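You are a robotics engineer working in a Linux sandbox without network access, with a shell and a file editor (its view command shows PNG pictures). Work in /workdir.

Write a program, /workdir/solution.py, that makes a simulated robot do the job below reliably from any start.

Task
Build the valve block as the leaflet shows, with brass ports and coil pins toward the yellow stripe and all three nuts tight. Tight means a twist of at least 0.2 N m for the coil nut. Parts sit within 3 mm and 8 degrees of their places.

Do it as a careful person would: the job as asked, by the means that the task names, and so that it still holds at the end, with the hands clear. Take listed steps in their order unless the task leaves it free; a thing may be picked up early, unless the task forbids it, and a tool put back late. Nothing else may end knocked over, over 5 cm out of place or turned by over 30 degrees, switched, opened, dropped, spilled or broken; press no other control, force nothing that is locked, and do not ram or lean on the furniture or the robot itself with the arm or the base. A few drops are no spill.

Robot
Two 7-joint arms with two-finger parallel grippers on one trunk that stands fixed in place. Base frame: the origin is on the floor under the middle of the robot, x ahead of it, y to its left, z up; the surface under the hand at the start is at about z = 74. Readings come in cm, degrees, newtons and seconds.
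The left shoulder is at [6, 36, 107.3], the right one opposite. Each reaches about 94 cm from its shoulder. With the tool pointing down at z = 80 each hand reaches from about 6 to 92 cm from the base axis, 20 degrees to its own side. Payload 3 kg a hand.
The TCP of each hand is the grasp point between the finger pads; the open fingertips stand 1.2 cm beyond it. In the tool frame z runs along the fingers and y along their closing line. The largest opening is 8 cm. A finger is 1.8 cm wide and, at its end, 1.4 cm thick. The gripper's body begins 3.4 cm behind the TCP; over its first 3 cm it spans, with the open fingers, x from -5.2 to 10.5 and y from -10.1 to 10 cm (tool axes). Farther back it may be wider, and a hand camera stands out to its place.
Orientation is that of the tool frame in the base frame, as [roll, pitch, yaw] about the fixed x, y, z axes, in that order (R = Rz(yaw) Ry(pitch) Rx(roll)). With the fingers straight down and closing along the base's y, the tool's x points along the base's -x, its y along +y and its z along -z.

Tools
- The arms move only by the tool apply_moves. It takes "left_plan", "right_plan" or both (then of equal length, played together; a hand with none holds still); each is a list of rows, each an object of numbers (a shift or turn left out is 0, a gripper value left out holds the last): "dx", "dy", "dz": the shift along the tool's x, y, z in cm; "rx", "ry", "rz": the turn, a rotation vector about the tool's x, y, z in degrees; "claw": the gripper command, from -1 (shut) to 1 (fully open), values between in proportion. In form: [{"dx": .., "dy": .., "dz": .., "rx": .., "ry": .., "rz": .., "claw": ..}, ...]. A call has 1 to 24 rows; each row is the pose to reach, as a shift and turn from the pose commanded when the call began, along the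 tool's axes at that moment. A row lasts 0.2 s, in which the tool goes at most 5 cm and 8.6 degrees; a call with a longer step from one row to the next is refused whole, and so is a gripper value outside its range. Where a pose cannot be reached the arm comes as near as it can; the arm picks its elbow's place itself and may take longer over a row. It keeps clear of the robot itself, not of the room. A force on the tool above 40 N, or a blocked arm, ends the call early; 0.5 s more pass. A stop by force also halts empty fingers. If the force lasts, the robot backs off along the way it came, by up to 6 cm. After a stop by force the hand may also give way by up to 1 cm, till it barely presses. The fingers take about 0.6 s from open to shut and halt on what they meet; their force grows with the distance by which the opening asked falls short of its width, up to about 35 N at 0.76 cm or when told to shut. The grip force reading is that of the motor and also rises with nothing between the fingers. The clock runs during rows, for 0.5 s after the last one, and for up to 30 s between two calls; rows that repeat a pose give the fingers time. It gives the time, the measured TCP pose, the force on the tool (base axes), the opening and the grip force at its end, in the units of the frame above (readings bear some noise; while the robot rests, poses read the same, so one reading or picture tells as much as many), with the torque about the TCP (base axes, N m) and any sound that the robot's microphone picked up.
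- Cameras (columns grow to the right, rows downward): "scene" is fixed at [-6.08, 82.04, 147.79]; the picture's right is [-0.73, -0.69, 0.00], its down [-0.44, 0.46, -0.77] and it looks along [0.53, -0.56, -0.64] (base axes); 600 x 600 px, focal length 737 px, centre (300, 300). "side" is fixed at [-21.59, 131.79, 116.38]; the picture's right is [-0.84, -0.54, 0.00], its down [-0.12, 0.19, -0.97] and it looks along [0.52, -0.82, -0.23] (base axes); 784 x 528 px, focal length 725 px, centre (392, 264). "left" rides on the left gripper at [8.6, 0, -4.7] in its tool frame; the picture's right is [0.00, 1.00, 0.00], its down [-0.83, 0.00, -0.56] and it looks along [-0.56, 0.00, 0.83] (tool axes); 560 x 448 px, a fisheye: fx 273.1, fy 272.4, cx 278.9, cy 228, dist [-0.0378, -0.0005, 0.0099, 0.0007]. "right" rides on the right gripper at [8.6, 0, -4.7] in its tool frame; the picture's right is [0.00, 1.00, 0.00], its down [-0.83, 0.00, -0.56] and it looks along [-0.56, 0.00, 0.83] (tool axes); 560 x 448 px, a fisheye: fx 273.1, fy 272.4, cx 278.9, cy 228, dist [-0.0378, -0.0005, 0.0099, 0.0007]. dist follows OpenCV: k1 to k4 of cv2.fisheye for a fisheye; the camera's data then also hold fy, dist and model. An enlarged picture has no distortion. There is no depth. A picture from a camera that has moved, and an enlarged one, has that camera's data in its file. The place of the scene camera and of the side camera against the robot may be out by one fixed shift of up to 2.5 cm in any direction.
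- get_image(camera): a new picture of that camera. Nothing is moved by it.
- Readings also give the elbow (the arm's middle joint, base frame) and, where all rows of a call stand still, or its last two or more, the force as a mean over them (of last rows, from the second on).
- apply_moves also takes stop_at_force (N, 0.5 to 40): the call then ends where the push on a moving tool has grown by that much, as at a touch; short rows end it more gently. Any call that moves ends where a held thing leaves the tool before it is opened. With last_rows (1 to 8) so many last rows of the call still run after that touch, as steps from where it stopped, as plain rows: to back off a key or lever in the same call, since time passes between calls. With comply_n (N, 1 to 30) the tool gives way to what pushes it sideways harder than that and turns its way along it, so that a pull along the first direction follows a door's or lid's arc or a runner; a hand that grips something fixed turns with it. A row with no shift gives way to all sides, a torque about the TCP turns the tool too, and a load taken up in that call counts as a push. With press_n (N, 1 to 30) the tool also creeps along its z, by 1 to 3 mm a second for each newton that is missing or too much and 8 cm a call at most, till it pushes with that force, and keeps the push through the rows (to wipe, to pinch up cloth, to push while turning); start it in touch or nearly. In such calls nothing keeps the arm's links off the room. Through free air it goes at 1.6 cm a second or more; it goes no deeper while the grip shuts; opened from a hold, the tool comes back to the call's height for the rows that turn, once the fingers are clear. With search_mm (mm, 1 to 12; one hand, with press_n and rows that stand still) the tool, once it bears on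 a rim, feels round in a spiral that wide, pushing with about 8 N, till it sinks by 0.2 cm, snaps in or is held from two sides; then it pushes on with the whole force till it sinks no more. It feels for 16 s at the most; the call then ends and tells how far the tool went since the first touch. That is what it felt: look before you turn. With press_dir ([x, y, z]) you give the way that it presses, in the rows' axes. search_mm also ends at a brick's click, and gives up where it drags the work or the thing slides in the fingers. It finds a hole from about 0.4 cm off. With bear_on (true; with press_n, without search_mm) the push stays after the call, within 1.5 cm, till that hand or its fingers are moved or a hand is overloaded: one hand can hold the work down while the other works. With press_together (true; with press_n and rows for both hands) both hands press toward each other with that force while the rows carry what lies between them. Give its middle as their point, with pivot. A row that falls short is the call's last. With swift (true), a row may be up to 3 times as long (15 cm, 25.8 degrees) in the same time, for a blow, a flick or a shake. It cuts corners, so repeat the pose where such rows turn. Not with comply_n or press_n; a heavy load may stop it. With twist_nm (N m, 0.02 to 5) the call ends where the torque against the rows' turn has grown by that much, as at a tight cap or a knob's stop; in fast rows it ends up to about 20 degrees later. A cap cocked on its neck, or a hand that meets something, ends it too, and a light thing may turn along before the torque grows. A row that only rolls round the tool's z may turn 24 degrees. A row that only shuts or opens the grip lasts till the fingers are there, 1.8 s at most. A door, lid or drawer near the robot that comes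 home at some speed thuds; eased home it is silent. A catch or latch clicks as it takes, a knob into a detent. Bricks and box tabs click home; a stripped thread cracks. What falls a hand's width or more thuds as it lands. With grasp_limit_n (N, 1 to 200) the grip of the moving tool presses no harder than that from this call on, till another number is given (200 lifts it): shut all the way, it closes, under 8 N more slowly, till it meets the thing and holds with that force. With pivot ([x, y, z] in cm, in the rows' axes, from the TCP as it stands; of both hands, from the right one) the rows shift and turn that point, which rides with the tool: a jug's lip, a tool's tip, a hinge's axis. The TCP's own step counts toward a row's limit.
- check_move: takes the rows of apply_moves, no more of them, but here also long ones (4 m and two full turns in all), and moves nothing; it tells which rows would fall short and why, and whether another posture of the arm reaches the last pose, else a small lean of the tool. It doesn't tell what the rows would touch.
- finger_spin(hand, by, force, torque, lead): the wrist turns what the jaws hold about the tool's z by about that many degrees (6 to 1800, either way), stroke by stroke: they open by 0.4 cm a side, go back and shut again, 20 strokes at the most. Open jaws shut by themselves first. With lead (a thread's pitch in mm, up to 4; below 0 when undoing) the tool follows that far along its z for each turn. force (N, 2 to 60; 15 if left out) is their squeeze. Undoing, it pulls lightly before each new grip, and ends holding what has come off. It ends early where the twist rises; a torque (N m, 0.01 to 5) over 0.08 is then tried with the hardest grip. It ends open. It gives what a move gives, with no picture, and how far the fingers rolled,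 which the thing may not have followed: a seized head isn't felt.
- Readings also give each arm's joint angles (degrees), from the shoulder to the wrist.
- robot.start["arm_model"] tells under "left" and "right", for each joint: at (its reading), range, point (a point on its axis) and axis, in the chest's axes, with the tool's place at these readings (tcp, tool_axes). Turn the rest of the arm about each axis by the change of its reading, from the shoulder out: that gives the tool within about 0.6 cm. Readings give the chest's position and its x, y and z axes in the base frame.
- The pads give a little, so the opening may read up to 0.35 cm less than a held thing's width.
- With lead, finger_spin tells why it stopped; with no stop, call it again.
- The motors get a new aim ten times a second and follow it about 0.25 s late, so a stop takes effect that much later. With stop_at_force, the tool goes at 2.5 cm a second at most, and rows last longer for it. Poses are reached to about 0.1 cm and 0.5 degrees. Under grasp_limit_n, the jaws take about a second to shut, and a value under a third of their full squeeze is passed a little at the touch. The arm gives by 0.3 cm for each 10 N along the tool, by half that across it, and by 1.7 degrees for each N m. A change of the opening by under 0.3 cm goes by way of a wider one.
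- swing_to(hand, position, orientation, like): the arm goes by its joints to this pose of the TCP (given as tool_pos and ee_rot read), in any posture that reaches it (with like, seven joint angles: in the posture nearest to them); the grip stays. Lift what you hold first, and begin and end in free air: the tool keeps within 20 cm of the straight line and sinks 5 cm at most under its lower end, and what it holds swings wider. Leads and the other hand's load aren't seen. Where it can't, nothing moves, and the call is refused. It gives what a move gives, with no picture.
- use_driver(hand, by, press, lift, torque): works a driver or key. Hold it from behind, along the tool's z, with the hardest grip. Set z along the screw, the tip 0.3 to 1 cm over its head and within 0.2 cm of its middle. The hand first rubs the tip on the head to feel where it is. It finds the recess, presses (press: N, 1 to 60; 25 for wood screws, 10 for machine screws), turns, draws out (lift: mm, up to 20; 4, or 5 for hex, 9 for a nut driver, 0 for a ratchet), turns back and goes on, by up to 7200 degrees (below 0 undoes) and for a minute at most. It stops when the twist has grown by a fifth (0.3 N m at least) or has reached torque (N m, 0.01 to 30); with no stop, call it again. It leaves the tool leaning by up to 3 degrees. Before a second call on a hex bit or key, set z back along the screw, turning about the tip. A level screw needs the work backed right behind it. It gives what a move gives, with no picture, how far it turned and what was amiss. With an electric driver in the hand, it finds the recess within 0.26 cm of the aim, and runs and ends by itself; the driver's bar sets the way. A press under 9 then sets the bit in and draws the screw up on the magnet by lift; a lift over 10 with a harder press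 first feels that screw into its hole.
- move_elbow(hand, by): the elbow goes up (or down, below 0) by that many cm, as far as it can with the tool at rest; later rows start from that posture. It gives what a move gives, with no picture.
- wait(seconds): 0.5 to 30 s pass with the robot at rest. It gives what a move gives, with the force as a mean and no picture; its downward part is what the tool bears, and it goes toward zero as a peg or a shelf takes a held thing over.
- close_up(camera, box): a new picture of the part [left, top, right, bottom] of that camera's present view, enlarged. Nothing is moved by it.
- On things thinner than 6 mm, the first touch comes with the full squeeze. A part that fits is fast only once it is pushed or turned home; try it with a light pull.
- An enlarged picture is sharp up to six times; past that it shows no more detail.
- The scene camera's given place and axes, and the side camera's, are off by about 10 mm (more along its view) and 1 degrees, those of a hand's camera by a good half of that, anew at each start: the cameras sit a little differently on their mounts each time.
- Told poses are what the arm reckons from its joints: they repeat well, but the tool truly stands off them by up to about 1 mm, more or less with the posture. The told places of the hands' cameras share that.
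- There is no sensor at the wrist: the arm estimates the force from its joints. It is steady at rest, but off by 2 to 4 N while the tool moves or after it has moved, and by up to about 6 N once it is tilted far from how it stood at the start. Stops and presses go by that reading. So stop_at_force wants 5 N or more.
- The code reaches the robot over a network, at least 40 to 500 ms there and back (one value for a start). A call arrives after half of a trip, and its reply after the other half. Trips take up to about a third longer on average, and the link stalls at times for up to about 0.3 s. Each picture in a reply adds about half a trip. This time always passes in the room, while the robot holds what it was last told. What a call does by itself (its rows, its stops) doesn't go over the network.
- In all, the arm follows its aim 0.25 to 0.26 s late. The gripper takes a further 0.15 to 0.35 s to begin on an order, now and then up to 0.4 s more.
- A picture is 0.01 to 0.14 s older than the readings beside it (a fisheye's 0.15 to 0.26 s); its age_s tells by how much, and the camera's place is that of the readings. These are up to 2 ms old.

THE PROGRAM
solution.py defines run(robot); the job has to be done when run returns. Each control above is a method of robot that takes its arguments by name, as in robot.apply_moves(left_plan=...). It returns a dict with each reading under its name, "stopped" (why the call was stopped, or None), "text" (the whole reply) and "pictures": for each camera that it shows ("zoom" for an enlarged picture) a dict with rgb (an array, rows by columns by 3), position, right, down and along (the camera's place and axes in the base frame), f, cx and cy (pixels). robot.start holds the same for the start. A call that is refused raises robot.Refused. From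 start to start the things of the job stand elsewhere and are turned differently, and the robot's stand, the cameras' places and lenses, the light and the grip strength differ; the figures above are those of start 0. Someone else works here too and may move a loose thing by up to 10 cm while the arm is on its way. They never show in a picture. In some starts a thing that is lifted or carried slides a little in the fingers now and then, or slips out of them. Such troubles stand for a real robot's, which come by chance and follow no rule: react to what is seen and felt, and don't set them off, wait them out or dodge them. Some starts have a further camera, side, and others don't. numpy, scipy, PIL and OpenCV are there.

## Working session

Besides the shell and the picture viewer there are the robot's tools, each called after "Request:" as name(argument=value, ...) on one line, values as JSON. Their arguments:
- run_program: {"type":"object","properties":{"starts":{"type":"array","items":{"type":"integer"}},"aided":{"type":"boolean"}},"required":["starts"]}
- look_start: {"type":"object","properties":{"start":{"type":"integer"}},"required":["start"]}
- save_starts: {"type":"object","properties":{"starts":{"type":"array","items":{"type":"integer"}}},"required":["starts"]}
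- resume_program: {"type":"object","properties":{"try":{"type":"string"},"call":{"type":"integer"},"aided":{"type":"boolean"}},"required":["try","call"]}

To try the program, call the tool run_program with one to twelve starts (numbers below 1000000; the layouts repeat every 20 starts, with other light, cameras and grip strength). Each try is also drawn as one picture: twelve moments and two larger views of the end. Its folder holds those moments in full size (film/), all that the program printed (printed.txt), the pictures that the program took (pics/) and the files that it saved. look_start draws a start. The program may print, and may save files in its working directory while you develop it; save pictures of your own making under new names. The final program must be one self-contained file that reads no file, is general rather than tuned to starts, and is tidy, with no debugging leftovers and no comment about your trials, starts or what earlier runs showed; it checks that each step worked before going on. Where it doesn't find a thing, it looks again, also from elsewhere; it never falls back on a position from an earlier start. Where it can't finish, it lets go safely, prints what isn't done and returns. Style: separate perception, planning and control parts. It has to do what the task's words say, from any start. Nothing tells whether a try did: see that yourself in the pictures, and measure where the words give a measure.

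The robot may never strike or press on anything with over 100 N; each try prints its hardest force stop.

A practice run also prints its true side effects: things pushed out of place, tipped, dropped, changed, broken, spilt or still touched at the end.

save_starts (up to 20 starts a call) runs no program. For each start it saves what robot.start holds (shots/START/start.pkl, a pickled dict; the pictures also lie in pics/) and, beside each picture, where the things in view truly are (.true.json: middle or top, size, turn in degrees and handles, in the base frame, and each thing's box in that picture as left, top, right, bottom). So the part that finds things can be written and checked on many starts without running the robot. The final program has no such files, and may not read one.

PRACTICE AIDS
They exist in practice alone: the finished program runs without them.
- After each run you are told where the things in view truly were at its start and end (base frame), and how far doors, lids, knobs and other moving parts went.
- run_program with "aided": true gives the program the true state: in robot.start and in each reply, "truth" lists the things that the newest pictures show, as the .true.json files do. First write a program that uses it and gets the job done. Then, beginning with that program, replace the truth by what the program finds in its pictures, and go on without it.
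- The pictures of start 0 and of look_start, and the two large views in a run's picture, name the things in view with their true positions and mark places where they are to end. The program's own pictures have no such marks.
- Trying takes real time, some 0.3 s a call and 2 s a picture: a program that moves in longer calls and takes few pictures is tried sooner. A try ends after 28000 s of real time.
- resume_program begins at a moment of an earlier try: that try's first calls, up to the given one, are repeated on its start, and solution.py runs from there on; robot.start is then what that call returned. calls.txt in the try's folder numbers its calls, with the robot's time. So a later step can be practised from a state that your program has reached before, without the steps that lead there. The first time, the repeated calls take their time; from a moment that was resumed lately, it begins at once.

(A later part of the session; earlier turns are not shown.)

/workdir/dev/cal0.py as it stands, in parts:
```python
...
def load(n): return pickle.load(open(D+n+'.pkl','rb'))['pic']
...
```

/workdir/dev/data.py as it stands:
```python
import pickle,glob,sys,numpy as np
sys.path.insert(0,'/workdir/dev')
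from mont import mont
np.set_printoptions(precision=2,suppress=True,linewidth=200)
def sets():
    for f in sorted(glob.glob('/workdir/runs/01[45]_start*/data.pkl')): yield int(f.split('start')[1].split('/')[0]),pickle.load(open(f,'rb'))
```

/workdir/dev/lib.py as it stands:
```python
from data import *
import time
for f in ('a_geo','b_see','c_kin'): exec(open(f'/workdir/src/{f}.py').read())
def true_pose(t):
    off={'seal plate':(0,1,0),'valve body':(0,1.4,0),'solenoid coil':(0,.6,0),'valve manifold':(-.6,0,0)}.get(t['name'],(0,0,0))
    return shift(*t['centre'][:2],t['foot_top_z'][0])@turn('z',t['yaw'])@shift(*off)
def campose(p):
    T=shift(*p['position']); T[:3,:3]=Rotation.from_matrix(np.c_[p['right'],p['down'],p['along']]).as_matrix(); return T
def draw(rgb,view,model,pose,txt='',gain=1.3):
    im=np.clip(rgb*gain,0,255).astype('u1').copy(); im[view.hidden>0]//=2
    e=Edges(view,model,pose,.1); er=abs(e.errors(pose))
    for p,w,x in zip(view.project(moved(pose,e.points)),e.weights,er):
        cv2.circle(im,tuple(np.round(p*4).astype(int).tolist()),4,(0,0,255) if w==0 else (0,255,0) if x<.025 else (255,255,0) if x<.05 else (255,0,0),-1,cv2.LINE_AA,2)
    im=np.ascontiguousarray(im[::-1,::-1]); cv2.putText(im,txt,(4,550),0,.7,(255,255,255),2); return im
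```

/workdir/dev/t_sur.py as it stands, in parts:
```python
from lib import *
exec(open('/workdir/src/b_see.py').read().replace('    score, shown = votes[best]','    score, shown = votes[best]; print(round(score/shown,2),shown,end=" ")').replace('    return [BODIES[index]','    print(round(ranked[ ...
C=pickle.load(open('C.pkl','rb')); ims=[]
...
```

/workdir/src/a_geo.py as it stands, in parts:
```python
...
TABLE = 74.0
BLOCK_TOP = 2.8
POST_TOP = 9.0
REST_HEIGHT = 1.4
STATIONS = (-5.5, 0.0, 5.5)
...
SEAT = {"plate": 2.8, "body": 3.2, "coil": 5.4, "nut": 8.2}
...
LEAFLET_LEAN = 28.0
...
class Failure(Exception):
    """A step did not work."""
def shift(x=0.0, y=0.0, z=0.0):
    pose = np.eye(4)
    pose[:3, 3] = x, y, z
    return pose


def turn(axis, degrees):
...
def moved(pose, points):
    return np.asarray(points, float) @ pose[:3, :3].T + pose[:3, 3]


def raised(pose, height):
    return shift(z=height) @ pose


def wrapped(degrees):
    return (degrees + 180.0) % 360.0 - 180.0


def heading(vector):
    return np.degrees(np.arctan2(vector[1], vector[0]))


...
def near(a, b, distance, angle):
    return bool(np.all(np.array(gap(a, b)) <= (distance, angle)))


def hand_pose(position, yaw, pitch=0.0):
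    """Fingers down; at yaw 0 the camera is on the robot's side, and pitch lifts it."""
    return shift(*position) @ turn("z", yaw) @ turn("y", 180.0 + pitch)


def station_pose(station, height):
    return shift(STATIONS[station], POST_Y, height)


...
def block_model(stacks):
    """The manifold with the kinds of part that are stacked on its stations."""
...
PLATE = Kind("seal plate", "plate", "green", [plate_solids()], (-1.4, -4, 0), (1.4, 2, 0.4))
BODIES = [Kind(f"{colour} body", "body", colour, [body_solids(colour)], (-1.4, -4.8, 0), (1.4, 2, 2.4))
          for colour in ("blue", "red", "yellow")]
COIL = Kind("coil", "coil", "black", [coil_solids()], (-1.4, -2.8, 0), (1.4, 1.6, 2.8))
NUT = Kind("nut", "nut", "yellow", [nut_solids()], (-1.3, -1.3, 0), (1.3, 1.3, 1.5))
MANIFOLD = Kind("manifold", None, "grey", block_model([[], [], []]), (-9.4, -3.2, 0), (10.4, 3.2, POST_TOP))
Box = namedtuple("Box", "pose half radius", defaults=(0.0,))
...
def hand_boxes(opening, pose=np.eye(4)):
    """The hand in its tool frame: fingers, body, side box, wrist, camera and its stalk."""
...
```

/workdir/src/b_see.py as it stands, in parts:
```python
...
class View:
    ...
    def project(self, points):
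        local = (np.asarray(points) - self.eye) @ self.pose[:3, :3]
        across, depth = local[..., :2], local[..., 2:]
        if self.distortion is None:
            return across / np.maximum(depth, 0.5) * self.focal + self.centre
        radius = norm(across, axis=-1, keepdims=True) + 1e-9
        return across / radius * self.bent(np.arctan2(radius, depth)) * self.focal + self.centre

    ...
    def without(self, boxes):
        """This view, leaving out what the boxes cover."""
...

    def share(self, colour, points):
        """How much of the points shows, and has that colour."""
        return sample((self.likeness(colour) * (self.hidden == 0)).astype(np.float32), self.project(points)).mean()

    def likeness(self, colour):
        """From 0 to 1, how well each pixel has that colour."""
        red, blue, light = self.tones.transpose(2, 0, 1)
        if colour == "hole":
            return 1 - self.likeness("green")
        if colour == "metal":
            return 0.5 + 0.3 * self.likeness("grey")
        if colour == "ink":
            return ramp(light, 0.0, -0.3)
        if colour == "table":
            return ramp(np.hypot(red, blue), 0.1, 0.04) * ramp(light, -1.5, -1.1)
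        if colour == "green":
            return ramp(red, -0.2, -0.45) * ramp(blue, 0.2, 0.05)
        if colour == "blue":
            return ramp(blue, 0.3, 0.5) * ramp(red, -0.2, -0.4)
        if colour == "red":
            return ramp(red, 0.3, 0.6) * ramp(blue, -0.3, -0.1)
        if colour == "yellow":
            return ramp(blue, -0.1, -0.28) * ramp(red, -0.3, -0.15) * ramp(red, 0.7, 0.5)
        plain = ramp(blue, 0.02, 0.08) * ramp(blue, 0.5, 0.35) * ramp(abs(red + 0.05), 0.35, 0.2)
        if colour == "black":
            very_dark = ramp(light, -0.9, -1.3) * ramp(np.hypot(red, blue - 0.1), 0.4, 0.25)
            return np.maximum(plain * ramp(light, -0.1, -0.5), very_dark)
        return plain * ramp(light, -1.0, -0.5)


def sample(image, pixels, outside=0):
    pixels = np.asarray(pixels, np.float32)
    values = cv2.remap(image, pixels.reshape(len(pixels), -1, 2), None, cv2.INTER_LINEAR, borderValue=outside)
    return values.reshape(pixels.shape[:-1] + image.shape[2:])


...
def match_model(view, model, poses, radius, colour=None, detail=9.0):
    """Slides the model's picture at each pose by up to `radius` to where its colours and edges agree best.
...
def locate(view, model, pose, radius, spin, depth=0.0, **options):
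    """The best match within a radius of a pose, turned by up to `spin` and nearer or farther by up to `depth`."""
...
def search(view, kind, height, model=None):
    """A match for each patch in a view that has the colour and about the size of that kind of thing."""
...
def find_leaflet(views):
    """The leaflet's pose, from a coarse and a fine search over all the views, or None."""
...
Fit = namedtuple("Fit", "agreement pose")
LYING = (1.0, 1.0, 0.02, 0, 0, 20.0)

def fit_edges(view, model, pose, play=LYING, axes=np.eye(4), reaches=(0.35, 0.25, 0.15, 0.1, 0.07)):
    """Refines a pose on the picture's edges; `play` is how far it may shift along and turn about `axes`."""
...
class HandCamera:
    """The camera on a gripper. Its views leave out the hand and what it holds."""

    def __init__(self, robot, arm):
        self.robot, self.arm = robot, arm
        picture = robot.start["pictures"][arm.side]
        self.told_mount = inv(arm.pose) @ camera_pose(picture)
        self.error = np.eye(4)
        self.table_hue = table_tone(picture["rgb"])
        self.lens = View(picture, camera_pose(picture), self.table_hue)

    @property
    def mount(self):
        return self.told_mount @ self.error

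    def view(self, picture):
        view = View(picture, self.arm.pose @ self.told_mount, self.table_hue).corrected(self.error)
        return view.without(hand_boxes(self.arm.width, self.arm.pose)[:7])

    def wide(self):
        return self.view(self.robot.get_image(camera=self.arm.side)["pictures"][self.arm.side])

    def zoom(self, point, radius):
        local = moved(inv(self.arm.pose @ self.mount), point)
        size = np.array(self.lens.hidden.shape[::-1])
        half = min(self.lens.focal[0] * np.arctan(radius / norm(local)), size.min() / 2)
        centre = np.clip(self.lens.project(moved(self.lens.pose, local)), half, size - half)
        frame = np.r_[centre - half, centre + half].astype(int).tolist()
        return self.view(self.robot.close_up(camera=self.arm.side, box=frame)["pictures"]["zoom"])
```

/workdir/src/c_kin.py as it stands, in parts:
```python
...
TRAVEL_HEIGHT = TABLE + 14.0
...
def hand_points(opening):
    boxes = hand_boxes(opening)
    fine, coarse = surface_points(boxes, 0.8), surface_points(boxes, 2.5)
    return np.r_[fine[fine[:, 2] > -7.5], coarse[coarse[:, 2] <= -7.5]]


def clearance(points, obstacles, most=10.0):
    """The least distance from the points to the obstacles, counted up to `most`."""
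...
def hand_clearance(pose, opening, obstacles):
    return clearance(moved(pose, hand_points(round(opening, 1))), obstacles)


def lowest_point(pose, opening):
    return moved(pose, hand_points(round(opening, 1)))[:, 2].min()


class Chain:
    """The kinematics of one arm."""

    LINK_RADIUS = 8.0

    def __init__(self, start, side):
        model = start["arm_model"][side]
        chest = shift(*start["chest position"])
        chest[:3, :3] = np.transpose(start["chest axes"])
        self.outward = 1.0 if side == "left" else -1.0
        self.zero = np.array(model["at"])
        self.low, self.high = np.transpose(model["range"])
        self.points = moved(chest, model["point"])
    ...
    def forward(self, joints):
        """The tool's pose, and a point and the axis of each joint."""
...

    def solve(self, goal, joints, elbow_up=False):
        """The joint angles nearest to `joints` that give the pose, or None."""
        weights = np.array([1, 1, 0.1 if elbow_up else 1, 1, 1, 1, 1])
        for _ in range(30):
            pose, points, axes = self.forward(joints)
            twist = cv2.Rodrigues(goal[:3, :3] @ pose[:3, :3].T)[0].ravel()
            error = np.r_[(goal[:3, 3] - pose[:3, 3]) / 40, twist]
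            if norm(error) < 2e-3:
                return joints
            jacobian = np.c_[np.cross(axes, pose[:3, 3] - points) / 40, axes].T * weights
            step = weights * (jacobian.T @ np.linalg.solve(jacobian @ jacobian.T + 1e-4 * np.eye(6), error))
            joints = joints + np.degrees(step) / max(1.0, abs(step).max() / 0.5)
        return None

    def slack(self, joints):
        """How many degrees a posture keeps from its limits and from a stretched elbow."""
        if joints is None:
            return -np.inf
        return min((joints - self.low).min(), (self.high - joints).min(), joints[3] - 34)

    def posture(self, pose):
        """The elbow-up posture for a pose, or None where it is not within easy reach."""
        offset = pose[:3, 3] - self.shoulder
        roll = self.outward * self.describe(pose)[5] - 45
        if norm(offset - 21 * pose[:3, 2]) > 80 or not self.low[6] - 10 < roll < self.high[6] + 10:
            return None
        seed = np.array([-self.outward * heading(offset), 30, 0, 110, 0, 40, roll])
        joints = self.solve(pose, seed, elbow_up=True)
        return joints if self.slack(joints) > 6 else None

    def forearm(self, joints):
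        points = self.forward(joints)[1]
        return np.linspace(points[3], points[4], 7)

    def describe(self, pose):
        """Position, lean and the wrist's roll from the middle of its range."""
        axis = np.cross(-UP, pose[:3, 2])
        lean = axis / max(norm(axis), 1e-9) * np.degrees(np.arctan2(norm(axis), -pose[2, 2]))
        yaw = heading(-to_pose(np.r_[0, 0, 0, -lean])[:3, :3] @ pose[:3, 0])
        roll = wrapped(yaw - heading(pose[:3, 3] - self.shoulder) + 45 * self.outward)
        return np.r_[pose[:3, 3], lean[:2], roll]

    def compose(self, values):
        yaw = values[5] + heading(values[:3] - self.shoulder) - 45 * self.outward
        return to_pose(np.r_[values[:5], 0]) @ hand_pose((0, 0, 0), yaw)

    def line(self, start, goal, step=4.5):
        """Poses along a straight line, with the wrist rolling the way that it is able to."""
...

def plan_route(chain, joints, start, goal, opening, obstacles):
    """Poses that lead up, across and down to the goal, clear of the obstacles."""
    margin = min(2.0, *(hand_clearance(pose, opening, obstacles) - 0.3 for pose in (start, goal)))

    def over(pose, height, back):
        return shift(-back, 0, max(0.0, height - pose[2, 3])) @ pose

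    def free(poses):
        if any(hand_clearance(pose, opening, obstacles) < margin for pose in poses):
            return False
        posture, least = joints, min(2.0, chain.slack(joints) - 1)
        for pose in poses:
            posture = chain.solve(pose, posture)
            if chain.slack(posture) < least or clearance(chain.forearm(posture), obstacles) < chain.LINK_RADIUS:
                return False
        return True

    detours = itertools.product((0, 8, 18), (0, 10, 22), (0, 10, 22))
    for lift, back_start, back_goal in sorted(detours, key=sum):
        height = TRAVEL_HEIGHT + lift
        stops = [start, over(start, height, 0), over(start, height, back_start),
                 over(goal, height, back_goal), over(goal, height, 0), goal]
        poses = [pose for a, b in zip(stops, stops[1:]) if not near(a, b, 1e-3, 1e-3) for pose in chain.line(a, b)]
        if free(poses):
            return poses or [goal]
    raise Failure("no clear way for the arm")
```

View /workdir/view/a.png

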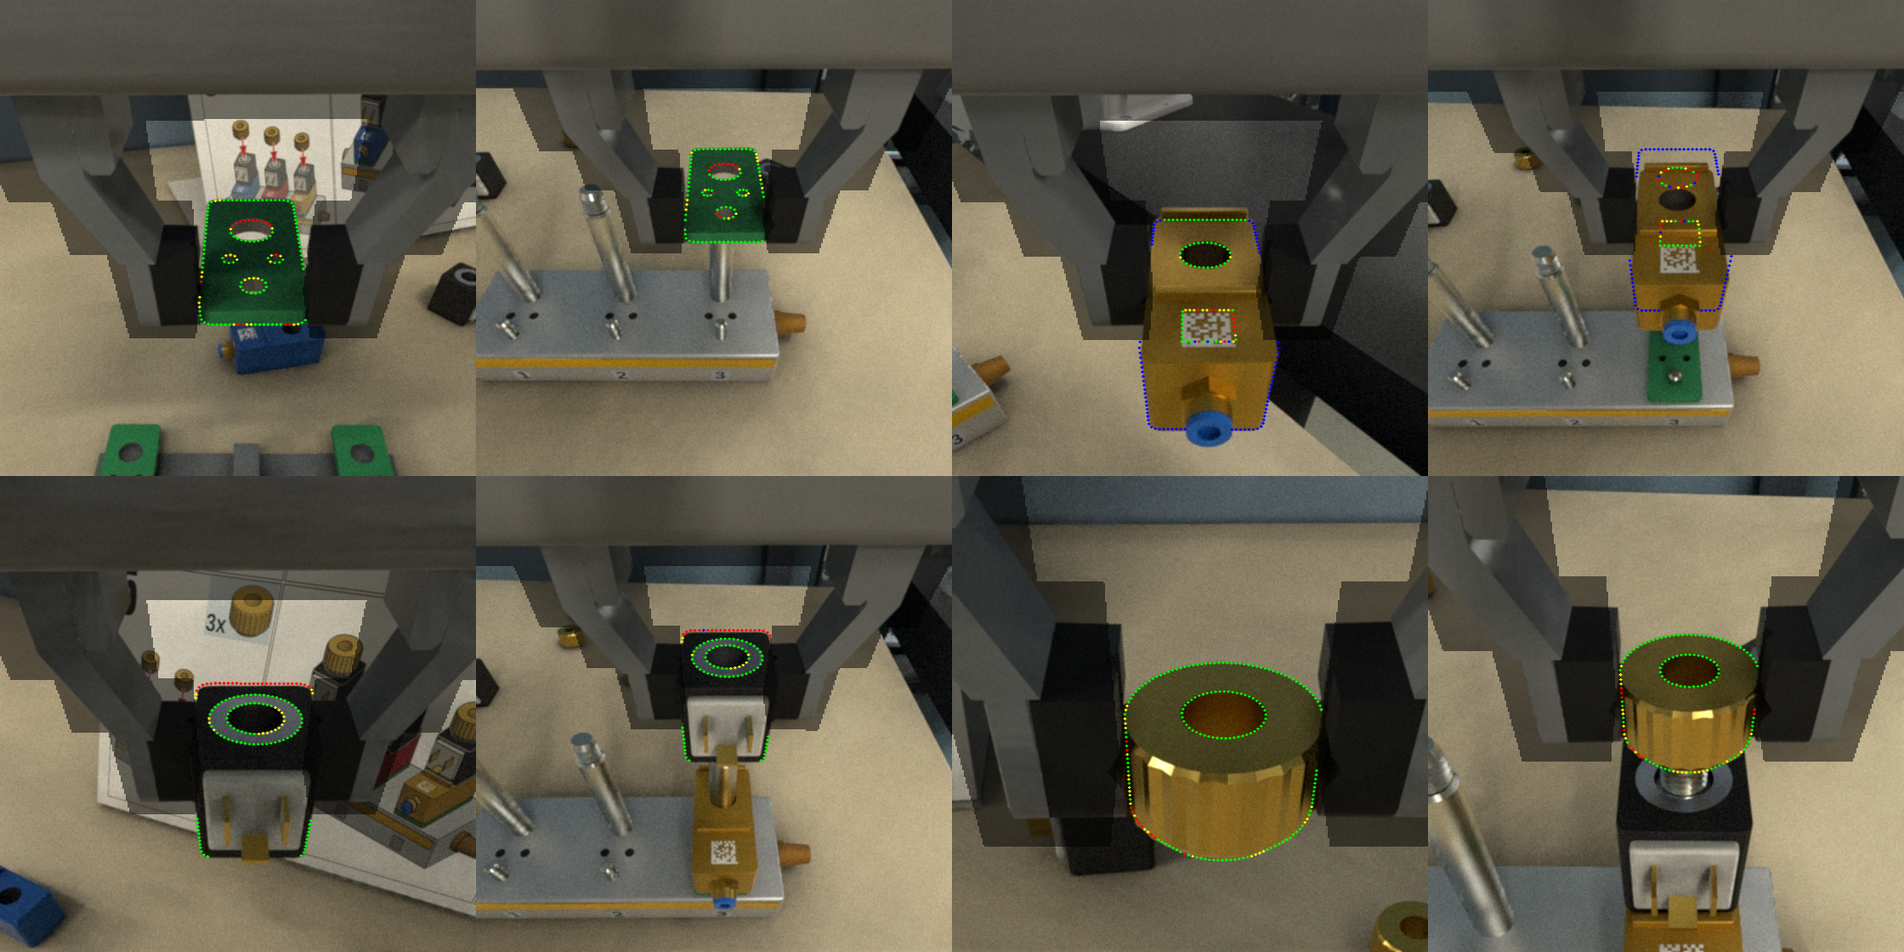

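```bash
cd /workdir && sed -n '/def run/,$p' runs/010_start0/solution.py | cut -c1-260; sed -n '/def run/,$p' runs/013_start0/solution.py | cut -c1-260; grep -v '^\[' runs/010_start0/printed.txt | cut -c1-210 | head -24; tail -12 runs/013_start0/printed.txt | cut -c1-250
```

```text
def run(robot):
    b=Bot(robot); h='left'; tr(b,'')
    def rows(L,**kw):
        b.last=robot.apply_moves(left_plan=L,**kw); L=b.last
        print(L['clock'],L['left_tool_pos'],L['left_ee_rot'],L['left_ft_force'],L['left_wrist_torque'],L['left_width'],L['left_joint angles'][6],(L['stopped'] or '')[:90],[ (k,v) for k,v in L.items() if 'sound' in k or 'heard' in k] or '')
    g=np.array([50.81,-11.99,74.06+1.5])
    for k in range(3):
        b.go(h,g+3*Z,claw=claw(4.2)); b.go(h,g,step=.5); show(b,h,'at')
        b.go(h,g,claw=-1); show(b,h,'shut')
        b.go(h,g*[1,1,0]+88*Z,step=2); show(b,h,'lift')
        if b.last['left_width']>2: break
        r=robot.get_image(camera='left'); t=min([t for t in r['truth'] if t['name']=='coil nut'],key=lambda t:np.linalg.norm(t['centre']-g)); print(t); g[:2]=t['centre'][:2]
    t=np.array([41.81,6.55,76.868+1.5])
    b.go(h,t+9.6*Z,down(30))
    c=np.zeros(3)
    for z in (8,7,6.5):
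        b.go(h,t+z*Z+c,step=.5); show(b,h,'hover'); c-=.6*(b.pose(h)[0]-(t+z*Z))
    if b.last['left_width']<2: return
    b.go(h,t+6.1*Z+c,step=.1); show(b,h,'on')
    op=claw(3.6)
    for s in range(10):
        rows([dict(claw=-1)]+[dict(dz=.075)]+[dict(dz=.075,rz=22.5*i) for i in range(1,9)]+[dict(dz=.075,rz=180)])
        if b.last['left_width']<2: return
        rows([dict(claw=op)]+[dict(rz=-22.5*i) for i in range(1,9)])
    print('HOLD')
    rows([dict(rz=20*i) for i in range(1,5)])
    ax,ay=axes(-176.6); post=np.array([41.8,6.53,76.8]); P=post-12.5*ax+(2.2+1.6)*ay
    b.go('right',P+10*Z+2*ay,down(93.4,-22),claw=-1); show(b,'right','over')
    b.go('right',P+1*ay,step=1,stop_at_force=8); show(b,'right','down')
    b.go('right',P,step=.3); show(b,'right','in'); tq(b)
    print(robot.check_move(left_plan=[dict(rz=15*i) for i in range(1,14)])['text'])
    for d in (4,6,8,10): print(d,robot.check_move(right_plan=[dict(dy=d)])['text'],robot.check_move(right_plan=[dict(dy=-d)])['text'])
    for s in range(3):
        rows([dict(claw=-1)])
        for k in range(8):
            rows([dict(rz=5*i) for i in range(1,3)])
            if s<2 and k%2: tq(b)
        tq(b)
        rows([dict(claw=op)]+[dict(rz=-20*i) for i in range(1,5)])
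    b.last=robot.finger_spin(hand=h,by=60,lead=1.5,torque=0.25); print(b.last['text'][-330:]); tq(b)
    b.last=robot.finger_spin(hand=h,by=60,lead=1.5,torque=0.6); print(b.last['text'][-330:]); tq(b)
    print('UNDO')
    rows([dict(claw=-1)])
    for k in range(6):
        rows([dict(rz=-2.5*i) for i in range(1,3)])
    tq(b)
    rows([dict(claw=op),dict(dz=-4),dict(dz=-8)]); b.cmd[h]=b.pose(h)
    b.go('right',P+10*Z+2*ay); b.go('right',[45,-30,100],down(0),claw=1)
    b.go(h,[45,15,105],down(-125,-55)); b.save('room0',robot.get_image(camera=h),h)
    b.go(h,[58,5,110],down(-125,-55)); b.save('room1',robot.get_image(camera=h),h)
def run(robot):
    b=Bot(robot); h='left'; tq(b)
    def rows(L,q=False,**kw):
        b.last=robot.apply_moves(left_plan=L,**kw); L=b.last
        if not q: print(L['left_ee_rot'][2],L['left_ft_force'],L['left_wrist_torque'][2],L['left_width'],kw,(L['stopped'] or '')[:50],[ (k,v) for k,v in L.items() if 'sound' in k or 'heard' in k] or '')
    op=claw(3.6)
    ax,ay=axes(-176.6); post=np.array([41.8,6.53,76.8]); P=post-13.9*ax+(2.2+1.5)*ay
    b.go('right',[55,-15,95],down(90),claw=-1)
    b.go('right',P+10*Z+2*ay,down(183.4,-22),claw=-1)
    b.go('right',P+1*ay,step=1,stop_at_force=8)
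    b.go('right',P,step=.3)
    def back():
        d=225-b.last['left_ee_rot'][2]%360
        rows([dict(claw=op)]+[dict(rz=-d*i/5) for i in range(1,6)],q=True); rows([dict(claw=-1)])
    back()
    rows([dict(rz=4*i) for i in range(1,22)]); tq(b); back()
    print('profile'); T=[]
    for k in range(24):
        rows([dict(rz=3)],q=True); T.append((b.last['left_wrist_torque'][2],b.last['left_width']))
    print(T); tq(b)
    for st,T in ((4,.5),(8,.5),(8,.7),(20,.6),(20,.9)):
        back(); print('speed',st); rows([dict(rz=st*i) for i in range(1,80//st+1)],twist_nm=T); tq(b)
    for T in (.25,.5):
        back(); b.last=robot.finger_spin(hand=h,by=40,lead=1.5,torque=T); print(b.last['text'][-150:].split(']]')[-1]); tq(b)
at         t=118.1 p=[ 50.81 -12.01  75.62] err=[ 0.   -0.02  0.06] rerr=[-0.  -0.  -0.1] F=[0.0, -0.7, -0.4] T=[-0.05, 0.06, 0.05] w=4.16 g=0.1  
shut       t=120.0 p=[ 50.81 -11.99  75.62] err=[0.   0.   0.06] rerr=[-0.   0.1  0. ] F=[-0.5, -0.6, -1.0] T=[-0.07, 0.0, 0.05] w=2.52 g=34.8  
lift       t=122.2 p=[ 50.79 -11.97  88.01] err=[-0.02  0.02  0.01] rerr=[0.1 0.1 0. ] F=[-1.6, -0.4, -1.2] T=[0.1, -0.16, -0.03] w=2.52 g=35.2  
hover      t=125.8 p=[41.94  6.57 86.36] err=[ 0.13  0.02 -0.01] rerr=[-0.22 -0.01 -0.3 ] F=[-0.6, 0.1, 0.2] T=[-0.1, -0.06, 0.05] w=2.52 g=34.7  
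hover      t=127.0 p=[41.85  6.58 85.36] err=[ 0.12  0.04 -0.01] rerr=[-0.22 -0.01 -0.3 ] F=[-0.6, -0.6, -0.5] T=[-0.1, -0.01, -0.02] w=2.52 g=35.0  
hover      t=128.1 p=[41.77  6.6  84.8 ] err=[ 0.06  0.08 -0.08] rerr=[-0.22 -0.01 -0.3 ] F=[-1.5, 0.7, -0.3] T=[-0.21, -0.12, 0.02] w=2.52 g=34.7  
on         t=129.8 p=[41.8   6.58 84.53] err=[0.07 0.09 0.01] rerr=[-0.14  0.04 -0.3 ] F=[-3.0, 2.1, 4.0] T=[-0.02, 0.08, 0.07] w=2.52 g=34.6  
132.9 [41.73, 6.5, 84.46] [179.9, 0.2, 29.4] [-5.8, 1.3, 3.7] [0.07, -0.02, -0.02] 2.52 -101.7  
136.2 [41.84, 6.58, 84.39] [-179.8, -0.2, -149.8] [-0.7, 0.3, -1.7] [-0.15, -0.08, -0.06] 3.61 69.8  
139.6 [41.75, 6.51, 84.3] [-180.0, 0.1, 29.4] [-3.5, 0.7, 1.7] [-0.06, 0.18, -0.1] 2.52 -100.4  
142.8 [41.83, 6.5, 84.3] [-179.6, 0.0, -149.8] [-0.6, 0.2, -0.1] [-0.14, 0.04, -0.04] 3.64 70.5  
146.4 [41.83, 6.53, 84.23] [-180.0, 0.3, 29.6] [-1.3, -0.5, 0.6] [0.11, -0.07, 0.06] 2.52 -101.1  
149.4 [41.83, 6.51, 84.24] [-179.8, -0.2, -149.9] [-0.5, 0.4, -0.3] [-0.3, 0.06, -0.13] 3.64 69.8  
152.8 [41.77, 6.51, 84.16] [180.0, 0.0, 29.6] [-0.1, 0.5, 0.6] [-0.03, 0.15, -0.03] 2.52 -99.6  
155.9 [41.86, 6.53, 84.16] [-179.7, 0.0, -149.8] [-0.5, -0.9, -0.7] [0.0, -0.1, -0.04] 3.64 70.4  
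159.4 [41.72, 6.49, 84.09] [-179.9, 0.4, 29.2] [-3.4, 0.2, 0.2] [-0.01, -0.06, -0.06] 2.52 -101.0  
162.2 [41.88, 6.52, 84.08] [-179.6, 0.0, -150.0] [-0.5, -0.4, -0.9] [-0.09, -0.07, -0.07] 3.64 69.7  
165.7 [41.69, 6.49, 84.02] [-179.7, 0.3, 29.7] [-3.9, -0.5, 1.8] [0.15, 0.19, 0.04] 2.52 -99.5  
168.7 [41.87, 6.49, 84.0] [179.9, -0.3, -149.6] [-0.8, -0.5, -0.6] [0.0, -0.02, 0.01] 3.61 70.2  
172.3 [41.76, 6.5, 83.92] [-180.0, 0.1, 29.6] [-5.2, -0.2, 2.3] [-0.1, -0.01, -0.02] 2.52 -99.9  
175.2 [41.84, 6.53, 83.92] [-179.8, -0.1, -149.9] [-1.5, -0.5, -1.4] [-0.01, -0.05, -0.14] 3.64 69.6  
178.7 [41.85, 6.52, 83.84] [-179.9, 0.1, 29.8] [-0.8, -0.4, -0.1] [-0.1, -0.06, -0.02] 2.52 -98.8  
181.8 [41.85, 6.5, 83.87] [-179.8, -0.2, -149.9] [-0.9, -0.2, -0.5] [-0.11, 0.07, -0.1] 3.64 69.8  
185.3 [41.77, 6.53, 83.74] [180.0, 0.1, 29.5] [-2.7, 1.1, 0.3] [-0.12, -0.04, -0.05] 2.52 -99.6  
145.1 [0.7, 3.4, 0.1] 0.2 2.47 {'twist_nm': 0.9}  
       [46.7, 7.8] -178.0 REL -23.0
-135.2 [-1.2, -1.0, -1.1] -0.11 2.52 {}  

fingers rolled: 40.0
strokes: 1
       [46.7, 7.8] -178.0 REL -22.0
-135.3 [-0.6, -0.9, 0.5] -0.09 2.52 {}  

fingers rolled: 40.0
strokes: 1
       [46.7, 7.8] -178.0 REL -22.0
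```

```bash
cd /workdir && python3 - <<'E'
s=open('src/b_see.py').read()
s=s.replace("LYING = (1.0, 1.0, 0.02, 0, 0, 20.0)","LYING = (1.0, 1.0, 0.04, 0, 0, 20.0)")
a=s.index('    def share'); b=s.index('    def likeness')
s=s[:a]+s[b:]
s=s.replace('''        return view.without(hand_boxes(self.arm.width, self.arm.pose)[:7])''','''        return view.without(hand_boxes(self.arm.width + 0.35, self.arm.pose)[:7])''').replace(" Its views leave out the hand and what it holds."," Its views leave out the hand.")
s+='''

class Thing:
    def __init__(self, kind, pose):
        self.kind, self.pose = kind, pose

    @property
    def middle(self):
        return moved(self.pose, self.kind.middle)

    def box(self, margin=0.0):
        return box(self.kind.low - margin, self.kind.high + margin, self.pose)


class Bench:
    """What is known of the table and the things on it."""

    def __init__(self):
        self.leaflet = self.manifold = None
        self.stacks = [[] for _ in STATIONS]
        self.loose = []
        self.bare_spots = np.zeros((0, 3))

    def seat(self, station, kind):
        return self.manifold @ station_pose(station, SEAT[kind.layer])

    def leaflet_boxes(self):
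        if self.leaflet is None:
            return []
        boxes = [box((-21, 0, 0), (21, 1, 29.7), self.leaflet @ turn("x", -LEAFLET_LEAN))]
        boxes += [box((-21, height * np.tan(np.radians(LEAFLET_LEAN)), 0), (21, 19.3, height), self.leaflet)
                  for height in (5, 10, 16)]
        return [item._replace(radius=1.0) for item in boxes]

    def block_boxes(self):
        if self.manifold is None:
            return []
        boxes = [box((-8.5, -3.2, 0), (8.5, 3.2, BLOCK_TOP), self.manifold),
                 box((-9.4, -0.9, 0), (10.6, 0.9, 2.3), self.manifold)]
        for station, stack in enumerate(self.stacks):
            post = box((-0.4, -0.4, 0), (0.4, 0.4, POST_TOP - 0.15), self.manifold @ station_pose(station, 0))
            boxes += [post._replace(radius=0.15), *(Thing(kind, self.seat(station, kind)).box() for kind in stack)]
        return boxes

    def obstacles(self, but=None):
        return self.leaflet_boxes() + self.block_boxes() + [thing.box() for thing in self.loose if thing is not but]

    def find_fixtures(self, views):
        """Finds the leaflet and the manifold in views of the whole table."""
        leaflet = find_leaflet(views)
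        if leaflet is None:
            raise Failure("the leaflet was not found")
        self.leaflet, model, matches = leaflet, block_model(self.stacks), []
        for view in (view.without(self.leaflet_boxes()) for view in views):
            if any(self.stacks):
                matches.append(locate(view, model, locate(view, model, self.manifold, 12, 48, detail=4).pose, 2, 8))
            else:
                matches += search(view, MANIFOLD, TABLE)
        best = max(matches, key=lambda match: match.quality, default=None)
        if not best or best.quality < 0.4:
            raise Failure("the manifold was not found")
        self.manifold = best.pose

    def find_parts(self, views):
        """Finds the parts that are still to be fitted, and bare places on the table."""
        self.loose, known = [], self.leaflet_boxes() + [item._replace(radius=0.3) for item in self.block_boxes()]
        rest = views
        for kind in (PLATE, *BODIES, COIL, NUT):
            wanted = (1 if kind in BODIES else len(STATIONS)) - sum(stack.count(kind) for stack in self.stacks)
            if wanted:
                rest, found = [view.without(known) for view in rest], []
                matches = [match for view in rest for match in search(view, kind, resting_heights(kind)[0])]
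                for match in sorted(matches, key=lambda match: -match.quality):
                    thing = Thing(kind, match.pose)
                    if match.quality > 0.33 and all(norm(thing.middle - other.middle) > 2.4 for other in found):
                        found.append(thing)
                self.loose += found[:wanted]
                known = [thing.box(0.2) for thing in found[:wanted]]
        self.find_bare_spots(views)

    def find_bare_spots(self, views):
        grid = np.dstack(np.broadcast_arrays(*np.meshgrid(np.arange(20.0, 85), np.arange(-45.0, 65)), TABLE))
        bare = np.max([sample(np.float32(view.likeness("table") * (view.hidden == 0)), view.project(grid))
                       for view in views], 0) > 0.5
        for thing in self.loose:
            if thing.pose[2, 3] < TABLE + 0.5:
                bare |= norm(grid - thing.middle, axis=2) < norm(thing.box().half) + 1
        depth = cv2.distanceTransform(np.pad(bare, 1).astype(np.uint8), cv2.DIST_L2, 5)[1:-1, 1:-1]
        self.bare_spots = grid[::3, ::3][depth[::3, ::3] > 7]

    def sight_manifold(self, view):
        """Measures the manifold's pose from close by."""
        model = block_model(self.stacks)
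        fit = fit_edges(view, model, locate(view, model, level(self.manifold), 2.0, 6).pose)
        if fit.agreement < 0.5:
            raise Failure("the manifold is not where it was")
        self.manifold = fit.pose

    def sight_part(self, view, thing):
        """Measures a loose part's pose from close by."""
        kind, fits = thing.kind, []
        view = view.without(self.block_boxes())
        for height in resting_heights(kind):
            match = locate(view, kind.model, level(thing.pose, height), 2.5, 0 if kind is NUT else 180, colour=kind.colour)
            if match.quality > 0.4:
                fits.append(fit_edges(view, kind.model, match.pose))
        best = max(fits, key=lambda fit: fit.agreement, default=None)
        if not best or best.agreement < 0.55:
            raise Failure(f"the {kind.name} is not where it was")
        thing.pose = best.pose

    def sight_on_post(self, view, kind, station):
        """The pose of a part on a station's post, told from its seat, or None if there is none."""
        seat = self.seat(station, kind)
        heights = np.arange(0, POST_TOP - SEAT[kind.layer] + 0.1, 0.2)
        match = match_model(view, kind.model, [seat @ shift(z=height) @ turn("z", yaw) for height in heights
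                                               for yaw in (0, -7, 7, -15, 15)], 0.0)
        if match.quality < 0.3:
            return None
        top = match.pose[2, 3] + kind.high[2]
        post = box((-0.6, -0.6, min(top - TABLE, POST_TOP)), (0.6, 0.6, POST_TOP), self.manifold @ station_pose(station, 0))
        start = shift(*(seat - match.pose)[:2, 3]) @ match.pose
        fit = fit_edges(view.without([post] if top < TABLE + POST_TOP else []), kind.model, start, (0.03, 0.03, 1, 0, 0, 20))
        return inv(seat) @ fit.pose if fit.agreement > 0.4 else None


def resting_heights(kind):
    return (TABLE + REST_HEIGHT, TABLE) if kind is PLATE else (TABLE,)


def sight_in_hand(view, kind, hand, pose):
    """The pose in the hand's frame of a part that is held between the pads, at about that pose."""
    tilted = [hand @ turn("y", tilt) @ pose for tilt in (0, -6, 6, -14, 14)]
    fit = fit_edges(view, kind.model, match_model(view, kind.model, tilted, 1.0).pose, (0.6, 0.2, 0.6, 0, 6, 0), hand)
    if fit.agreement < 0.5:
        raise Failure(f"the {kind.name} does not lie in the hand as it should")
    return inv(hand) @ fit.pose
'''
open('src/b_see.py','w').write(s)

s=open('src/a_geo.py').read()
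s=s.replace('''def wrapped(''','''def level(pose, height=TABLE):
    return raised(pose, height - pose[2, 3])


def wrapped(''')
open('src/a_geo.py','w').write(s)

s=open('src/c_kin.py').read()
s=s.replace("    LINK_RADIUS = 8.0\n","    LINK_RADIUS = 7.0\n    ELBOW_ROOM = 3.5\n")
a=s.index('    def slack'); b=s.index('    def forearm')
s=s[:a]+'''    def slack(self, joints):
        """About how many degrees a posture keeps from its limits, a stretched elbow and one stuck out to the wall."""
        if joints is None:
            return -np.inf
        stuck_out = self.shoulder[1] - self.forward(joints)[1][3, 1] if self.outward < 0 else -np.inf
        return min((joints - self.low).min(), (self.high - joints).min(), joints[3] - 34,
                   2 * (self.ELBOW_ROOM - stuck_out))

    def posture(self, pose):
        """The posture for a pose with the elbow as high as may be, or None where it is not within easy reach."""
        offset = pose[:3, 3] - self.shoulder
        roll = self.outward * self.describe(pose)[5] - 45
        if norm(offset - 21 * pose[:3, 2]) > 80:
            return None
        for swivel in (0, 20, -20, 40, -40):
            seed = np.array([-self.outward * heading(offset) - swivel, 30, swivel, 110, 0, 40, roll])
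            joints = self.solve(pose, seed, keep_swivel=True)
            if joints is None or self.slack(joints) > 6:
                return joints
        return None

'''+s[b:]
s=s.replace('elbow_up','keep_swivel')
a=s.index('def plan_route')
s=s[:a]+'''Leg = namedtuple("Leg", "posture poses")


def plan_postures(chain, joints, poses, obstacles):
    """Splits a path into legs, with a change of the elbow's place between them where one is needed."""
    legs, least = [Leg(None, [])], min(2.0, chain.slack(joints) - 1)
    for before, pose in zip(poses, poses[1:]):
        after = chain.solve(pose, joints)
        if chain.slack(after) < least:
            after = chain.posture(pose)
            change = None if after is None else chain.solve(before, after)
            if chain.slack(change) < least or abs(change - joints).max() > 90:
                return None
            legs.append(Leg(change, []))
        if clearance(chain.forearm(after), obstacles) < chain.LINK_RADIUS:
            return None
        legs[-1].poses.append(pose)
        joints = after
    final = chain.posture(poses[-1])
    return legs + ([Leg(final, [])] if final is not None and 12 < abs(final - joints).max() < 90 else [])


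def plan_route(chain, joints, start, goal, opening, obstacles):
    """Legs that lead up, across and down to the goal, clear of the obstacles."""
    margin = min(2.5, *(hand_clearance(raised(pose, height), opening, obstacles) - 0.3
                        for pose in (start, goal) for height in (0, 3, 6)))

    def over(pose, height, back):
        return shift(-back, 0, max(0.0, height - pose[2, 3])) @ pose

    detours = itertools.product((0, 8, 18), (0, 10, -12, 22), (0, 10, -12, 22))
    for lift, back_start, back_goal in sorted(detours, key=lambda detour: abs(np.array(detour)).sum()):
        height = TRAVEL_HEIGHT + lift
        stops = [start, over(start, height, 0), over(start, height, back_start),
                 over(goal, height, back_goal), over(goal, height, 0), goal]
        poses = [pose for a, b in zip(stops, stops[1:]) if not near(a, b, 1e-3, 1e-3) for pose in chain.line(a, b)]
        if all(hand_clearance(pose, opening, obstacles) >= max(margin, 0.1) for pose in poses):
            legs = plan_postures(chain, joints, [start, *poses], obstacles)
            if legs:
                return legs
    raise Failure("no clear way for the arm")
'''
open('src/c_kin.py','w').write(s)
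E
cat > src/d_plan.py <<'E'


OPEN, AJAR, SHUT = 4.4, 3.6, 0.0
LOOK_HEIGHT = 6.0
# Where the TCP goes on each part (along it, and above its underside), and how far it may be let fall.
GRIP_POINT = {"plate": (-3.2, 1.15), "body": (-1.0, 2.4), "coil": (0.0, 2.2), "nut": (0.0, 1.5)}
MOST_FALL = {"plate": 0.75, "body": 0.35, "coil": 0.15, "nut": 0.05}

Grasp = namedtuple("Grasp", "cost arm yaw pitch twist opening")
Transfer = namedtuple("Transfer", "thing grasp relay")
Tightening = namedtuple("Tightening", "turner first_yaw stroke holder stop")


def grip_pose(thing, yaw, pitch):
    """The hand's pose in the frame of a part."""
    along, height = GRIP_POINT[thing.kind.layer]
    grip = hand_pose((0, along if yaw % 180 or thing.kind is NUT else thing.kind.middle[1] - 0.4, height), yaw, pitch)
    tips = thing.pose[2, 3] + lowest_point(grip, OPEN)
    return raised(grip, max(0.0, TABLE + (0.1 if thing.kind is PLATE else 0.3) - tips))


class Planner:
    """Chooses hands, grips and places from what is known of the bench."""

    def __init__(self, bench, arms):
        self.bench, self.arms = bench, arms
        self.setbacks = []

    @staticmethod
    def accessible(arm, pose, opening, obstacles, margin=0.4):
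        """Whether the hand can come straight down to the pose."""
        heights = (0, 1.5, 3, 4.5, LOOK_HEIGHT, max(LOOK_HEIGHT, TRAVEL_HEIGHT - pose[2, 3]))
        return (all(hand_clearance(raised(pose, height), opening, obstacles) > margin for height in heights)
                and all(arm.chain.posture(raised(pose, height)) is not None for height in (0, heights[-1])))

    def grasps(self, thing, square):
        """The ways to take a part, the best first. A grasp that is not square turns the part as it shuts."""
        yaws = range(0, 360, 30) if thing.kind is NUT else (90, 270) if square else (90, 270, 0, 180)
        twists = (0,) if square or thing.kind is NUT else (0, -15, 15, -30, 30)
        pitches = (0, -12, 12, -24, 24) if not square else (0,) if thing.kind in (PLATE, NUT) else (0, -12, 12)
        grasps = []
        for arm, yaw, pitch, twist in itertools.product(self.arms, yaws, pitches, twists):
            crosswise = thing.kind is not NUT and yaw % 180 == 0
            width = thing.kind.high[1] - thing.kind.low[1] + 1.2 if crosswise else OPEN
            values = arm.chain.describe(thing.pose @ hand_pose((0, 0, 0), yaw + twist))
            cost = (abs(pitch) / 8 + abs(twist) / 10 + 5 * crosswise + (values[5] / 150) ** 2
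                    + abs(values[1] - arm.chain.shoulder[1]) / 40 + (thing.kind is PLATE and yaw == 90)
                    + 2 * self.setbacks.count((thing.kind, arm, yaw)))
            grasps.append(Grasp(cost, arm, yaw, pitch, twist, min(8.0, width + abs(twist) / 25)))
        return sorted(grasps, key=lambda grasp: grasp.cost)

    def can_take(self, thing, grasp, obstacles):
        pose = thing.pose @ grip_pose(thing, grasp.yaw + grasp.twist, grasp.pitch)
        return self.accessible(grasp.arm, pose, grasp.opening, obstacles)

    def release_height(self, kind, station, grip):
        """How far above its seat the hand has to let a part go, or None where that is too far."""
        seated, boxes = self.bench.seat(station, kind) @ grip, self.bench.block_boxes()
        return next((height for height in np.arange(0.04, MOST_FALL[kind.layer], 0.05)
                     if hand_clearance(raised(seated, height), AJAR, boxes) > 0.1), None)

    def can_fit(self, arm, kind, station, grip):
        pose = self.bench.seat(station, kind) @ grip
        sweep = (0, 45, 90, 135, 170) if kind is NUT else (0,)
        return (all(self.accessible(arm, pose @ turn("z", roll), AJAR, self.bench.leaflet_boxes()) for roll in sweep)
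                and self.release_height(kind, station, grip) is not None)

    def direct_grasp(self, thing, station, obstacles):
        return next((grasp for grasp in self.grasps(thing, square=True) if self.can_take(thing, grasp, obstacles)
                     and self.can_fit(grasp.arm, thing.kind, station, grip_pose(thing, grasp.yaw, grasp.pitch))), None)

    def places(self, thing, arm, grip, opening):
        """Poses at which an arm can set a part down, the handiest first."""
        obstacles, spots = self.bench.obstacles(but=thing), self.bench.bare_spots
        costs = norm(spots - thing.middle, axis=1) + 1.5 * norm(spots - (48, 10 * arm.chain.outward, TABLE), axis=1)
        clear = (spot for spot in spots[costs.argsort()] if clearance(spot[None], obstacles) > 7)
        for spot in itertools.islice(clear, 0, 60, 3):
            for yaw in sorted(range(-150, 181, 30), key=abs):
                pose = shift(*spot) @ turn("z", heading(thing.pose[:3, 0]) + yaw) @ shift(0, -thing.kind.middle[1])
                if self.accessible(arm, pose @ grip, opening, obstacles, 1.0):
                    yield pose

    def transfer(self, kind, station):
        """A part and a grasp that bring it to the station, or else to a place from which that can be done."""
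        things = [thing for thing in self.bench.loose if thing.kind is kind]
        if not things:
            raise Failure(f"no {kind.name} was found")
        direct = [Transfer(thing, self.direct_grasp(thing, station, self.bench.obstacles(but=thing)), None)
                  for thing in things]
        if any(plan.grasp for plan in direct):
            return min((plan for plan in direct if plan.grasp), key=lambda plan: plan.grasp.cost)
        for thing in things:
            obstacles = self.bench.obstacles(but=thing)
            possible = (grasp for grasp in self.grasps(thing, square=False) if self.can_take(thing, grasp, obstacles))
            for grasp in itertools.islice(possible, 4):
                for pose in self.places(thing, grasp.arm, grip_pose(thing, grasp.yaw, grasp.pitch), grasp.opening):
                    if all(self.direct_grasp(Thing(kind, pose @ turn("z", yaw)), station, obstacles) for yaw in (-8, 8)):
                        return Transfer(thing, grasp, pose)
        raise Failure(f"no hand can get at the {kind.name}")

    def viewpoint(self, arm, point, roll, pitch, distance):
        """A pose from which a hand's camera looks at a point, with about that pitch, or None."""
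        obstacles = self.bench.obstacles()
        for change in (0, -12, 12, -24):
            pose = arm.chain.compose(np.r_[point, 0, 0, roll]) @ turn("y", pitch + change)
            camera = pose @ arm.camera.mount
            pose = shift(*(point - distance * camera[:3, 2] - camera[:3, 3])) @ pose
            pose = raised(pose, max(0.0, TRAVEL_HEIGHT - 1.5 - lowest_point(pose, OPEN)))
            if hand_clearance(pose, OPEN, obstacles) > 1.8 and arm.chain.posture(pose) is not None:
                return pose
        return None

    def nut_grip(self, station):
        return moved(self.bench.seat(station, NUT), (0, *GRIP_POINT["nut"]))

    def sweep(self, arm, station, obstacles, margin):
        """The yaw at which the longest free tightening stroke on a nut begins, and its length."""
        point = self.nut_grip(station)
        poses = [arm.chain.compose(np.r_[point, 0, 0, roll]) for roll in range(140, -141, -10)]
        joints = arm.chain.posture(poses[len(poses) // 2])
        if joints is None or clearance(arm.chain.forearm(joints), obstacles) < Chain.LINK_RADIUS + 1:
            return 0.0, 0.0
        runs = itertools.groupby(poses, lambda pose: hand_clearance(pose, AJAR, obstacles) > margin)
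        longest = max((list(run) for free, run in runs if free), key=len, default=poses[:1])
        spare = max(0, len(longest) - 18)
        return heading(-longest[spare // 2][:3, 0]), 10.0 * (len(longest) - spare - 1)

    @staticmethod
    def stop_pose(end, yaw, pitch):
        """Shut fingertips against the side of the manifold near one end, in the manifold's frame."""
        pose = hand_pose((0, 0, 0), yaw, pitch)
        pose = raised(pose, 1.2 - lowest_point(pose, SHUT))
        points = moved(pose, hand_points(SHUT))
        points = points[points[:, 2] < BLOCK_TOP + 0.1]
        touching = points[points[:, 1] > points[:, 1].max() - 0.1]
        return turn("z", 90 - 90 * end) @ shift(7.9 - touching[:, 0].mean(), -3.3 - touching[:, 1].max()) @ pose

    def tightenings(self, station):
        """Ways to tighten a nut while the other hand keeps the manifold from turning along, the best first."""
        bench, plans = self.bench, []
        others = bench.leaflet_boxes() + bench.block_boxes()[1:] + [thing.box() for thing in bench.loose]
        ends = [end for end in (1, -1) if end * STATIONS[station] <= 0]
        for (turner, holder), end, yaw, pitch in itertools.product(
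                itertools.permutations(self.arms), ends, range(0, 360, 45), (-22, 25, 40)):
            stop = self.stop_pose(end, yaw, pitch)
            pose = bench.manifold @ stop
            if stop[:2, 2] @ (end, -end) > -0.1 or not self.accessible(holder, pose, SHUT, others, 0.3):
                continue
            room = arm_boxes(holder.chain, holder.chain.posture(pose), pose, SHUT) + bench.leaflet_boxes()
            first_yaw, stroke = self.sweep(turner, station, room, 2.5)
            entry = hand_pose(self.nut_grip(station), first_yaw - stroke / 2)
            if stroke >= 40 and self.accessible(turner, entry, AJAR, room, 2.5):
                plans.append((abs(pitch) - min(stroke, 90), Tightening(turner, first_yaw, stroke, holder, stop)))
        return [plan for _, plan in sorted(plans, key=lambda item: item[0])]


def arm_boxes(chain, joints, pose, opening):
    """The room that an arm takes up."""
    links = [Box(shift(*point), np.zeros(3), chain.LINK_RADIUS) for point in chain.forearm(joints)]
    return hand_boxes(opening, pose) + links
E
cat > dev/t_plan.py <<'E'
from lib import *
import json
exec(open('/workdir/src/d_plan.py').read())
class A:
    def __init__(s,st,h): s.side=h; s.chain=Chain(st,h)
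for n in (map(int,sys.argv[1:]) if sys.argv[1:] else range(20)):
    st=pickle.load(open(f'/workdir/shots/{n}/start.pkl','rb')); T={}; t0=time.time()
    for f in glob.glob(f'/workdir/shots/{n}/pics/*.true.json'):
        j=json.load(open(f)); j=j if isinstance(j,list) else j.get('things',j)
        for t in j:
            if 'centre' in t and 'yaw' in t: T[t['name'],*t['centre']]=t
    b=Bench(); nb=0
    for t in T.values():
        if t['name']=='leaflet' and t['centre'][1]<50: b.leaflet=true_pose(t)@shift(0,-9.65)
        if t['name']=='valve manifold': b.manifold=true_pose(t)
        k={'seal plate':PLATE,'valve body':BODIES[nb%3],'solenoid coil':COIL,'coil nut':NUT}.get(t['name'])
        if k: b.loose.append(Thing(k,true_pose(t))); nb+=k in BODIES
    P=Planner(b,[A(st,'left'),A(st,'right')]); out=[]
    for ks in([PLATE]*3,BODIES,[COIL]*3,[NUT]*3):
        for s,k in enumerate(ks):
            try:
                p=P.transfer(k,s); g=p.grasp; b.loose.remove(p.thing)
                out.append(g.arm.side[0]+(f'{g.yaw}' if k is not NUT else '')+(f'p{g.pitch}' if g.pitch else '')+(f't{g.twist}' if g.twist else '')+('R' if p.relay is not None else ''))
            except Failure as e: out.append('-' if 'found' in str(e) else 'FAIL')
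            b.stacks[s].append(k)
    t1=time.time()
    for s in range(3):
        L=P.tightenings(s); out.append(f'[{len(L)} {L[0].turner.side[0]}{L[0].stroke:.0f}]' if L else 'NOTIGHT')
    print(n,*out,round(t1-t0),round(time.time()-t1),flush=True)
E
cd dev; python3 t_plan.py
```

```text
0 l270 l90 l90 l90 l90 r270 l90 r270 r270 r r r [2 l140] NOTIGHT [1 l60] 1 1
1 l90 l270 l90 l90 l270 l270 r270 r270 r270 l l r [2 l140] [1 l40] [1 r110] 1 1
2 l90 l90 l90 l270 l90 FAIL r90 l270 FAIL r l l NOTIGHT NOTIGHT [2 l70] 1 0
3 l270 l270 l270 l270 l270 l270 l90 r270 l90 l r r [2 l140] [1 r70] NOTIGHT 1 0
4 r270 r270 FAIL r90 l270 l270 r270 r270 r90 l l l [2 r100] NOTIGHT [1 l110] 2 1
5 l270 l270 l90 l270 l270 l270 r90 r90 l270p12 r l l [2 l100] [1 l50] [2 r100] 1 1
6 l90 l270 l90 l90p-12 l270 l90 r90 r270 FAIL l r l [1 l140] [1 l60] NOTIGHT 1 0
7 l270 l270 l90 l90 l270 l270 r270 r270 r270 r l r [2 l80] NOTIGHT [1 r40] 0 1
8 l90 l90 FAIL l270 l270 l270 r90 r90 r270 l r l [1 r140] [1 r40] [2 l100] 1 1
9 r270 r270 r270 l270 l270 l270 r90 r270 r90 r r r NOTIGHT NOTIGHT [3 r100] 1 1
10 l270 l270 l270 l270 l90 r90 r270 l270 r270p12 r l l [4 l130] [2 l60] [1 r100] 1 1
11 l270 l270 l270 l270 l270 FAIL l90 l270 FAIL r r l [1 l140] [1 l60] [2 r100] 0 0
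12 l270 l270 l270 l270 l90 r270 r270 r270 r270 r r l NOTIGHT NOTIGHT [2 l110] 1 1
13 l270 l270 l270 l90 l90 l270 r90 l90p-12 FAIL l r r [2 r100] NOTIGHT [1 l80] 1 1
14 l90 l90 r270 l270 l270 l90 r90 l270 FAIL r r l [2 r100] NOTIGHT [1 l100] 1 0
15 r270 r270 FAIL l90 l270 l270 r270 r90 r90 r l r [2 r100] NOTIGHT [1 l100] 1 0
16 l90 l270 l270 l90 l270 l270 r90 l90 r270 r r r [1 l90] [1 l40] [1 r110] 0 0
17 l270 l270 l270 l90 FAIL l270p-12 r90 r90 FAIL l l r [2 l140] [1 l60] NOTIGHT 1 0
18 r270 r270 FAIL r90 l90 l270 r270 r90 FAIL r r l NOTIGHT NOTIGHT [3 r80] 1 0
19 l270 l270 l270 l270 l270 l270 r90 r90 l270 r r r NOTIGHT NOTIGHT [2 l90] 0 1
```

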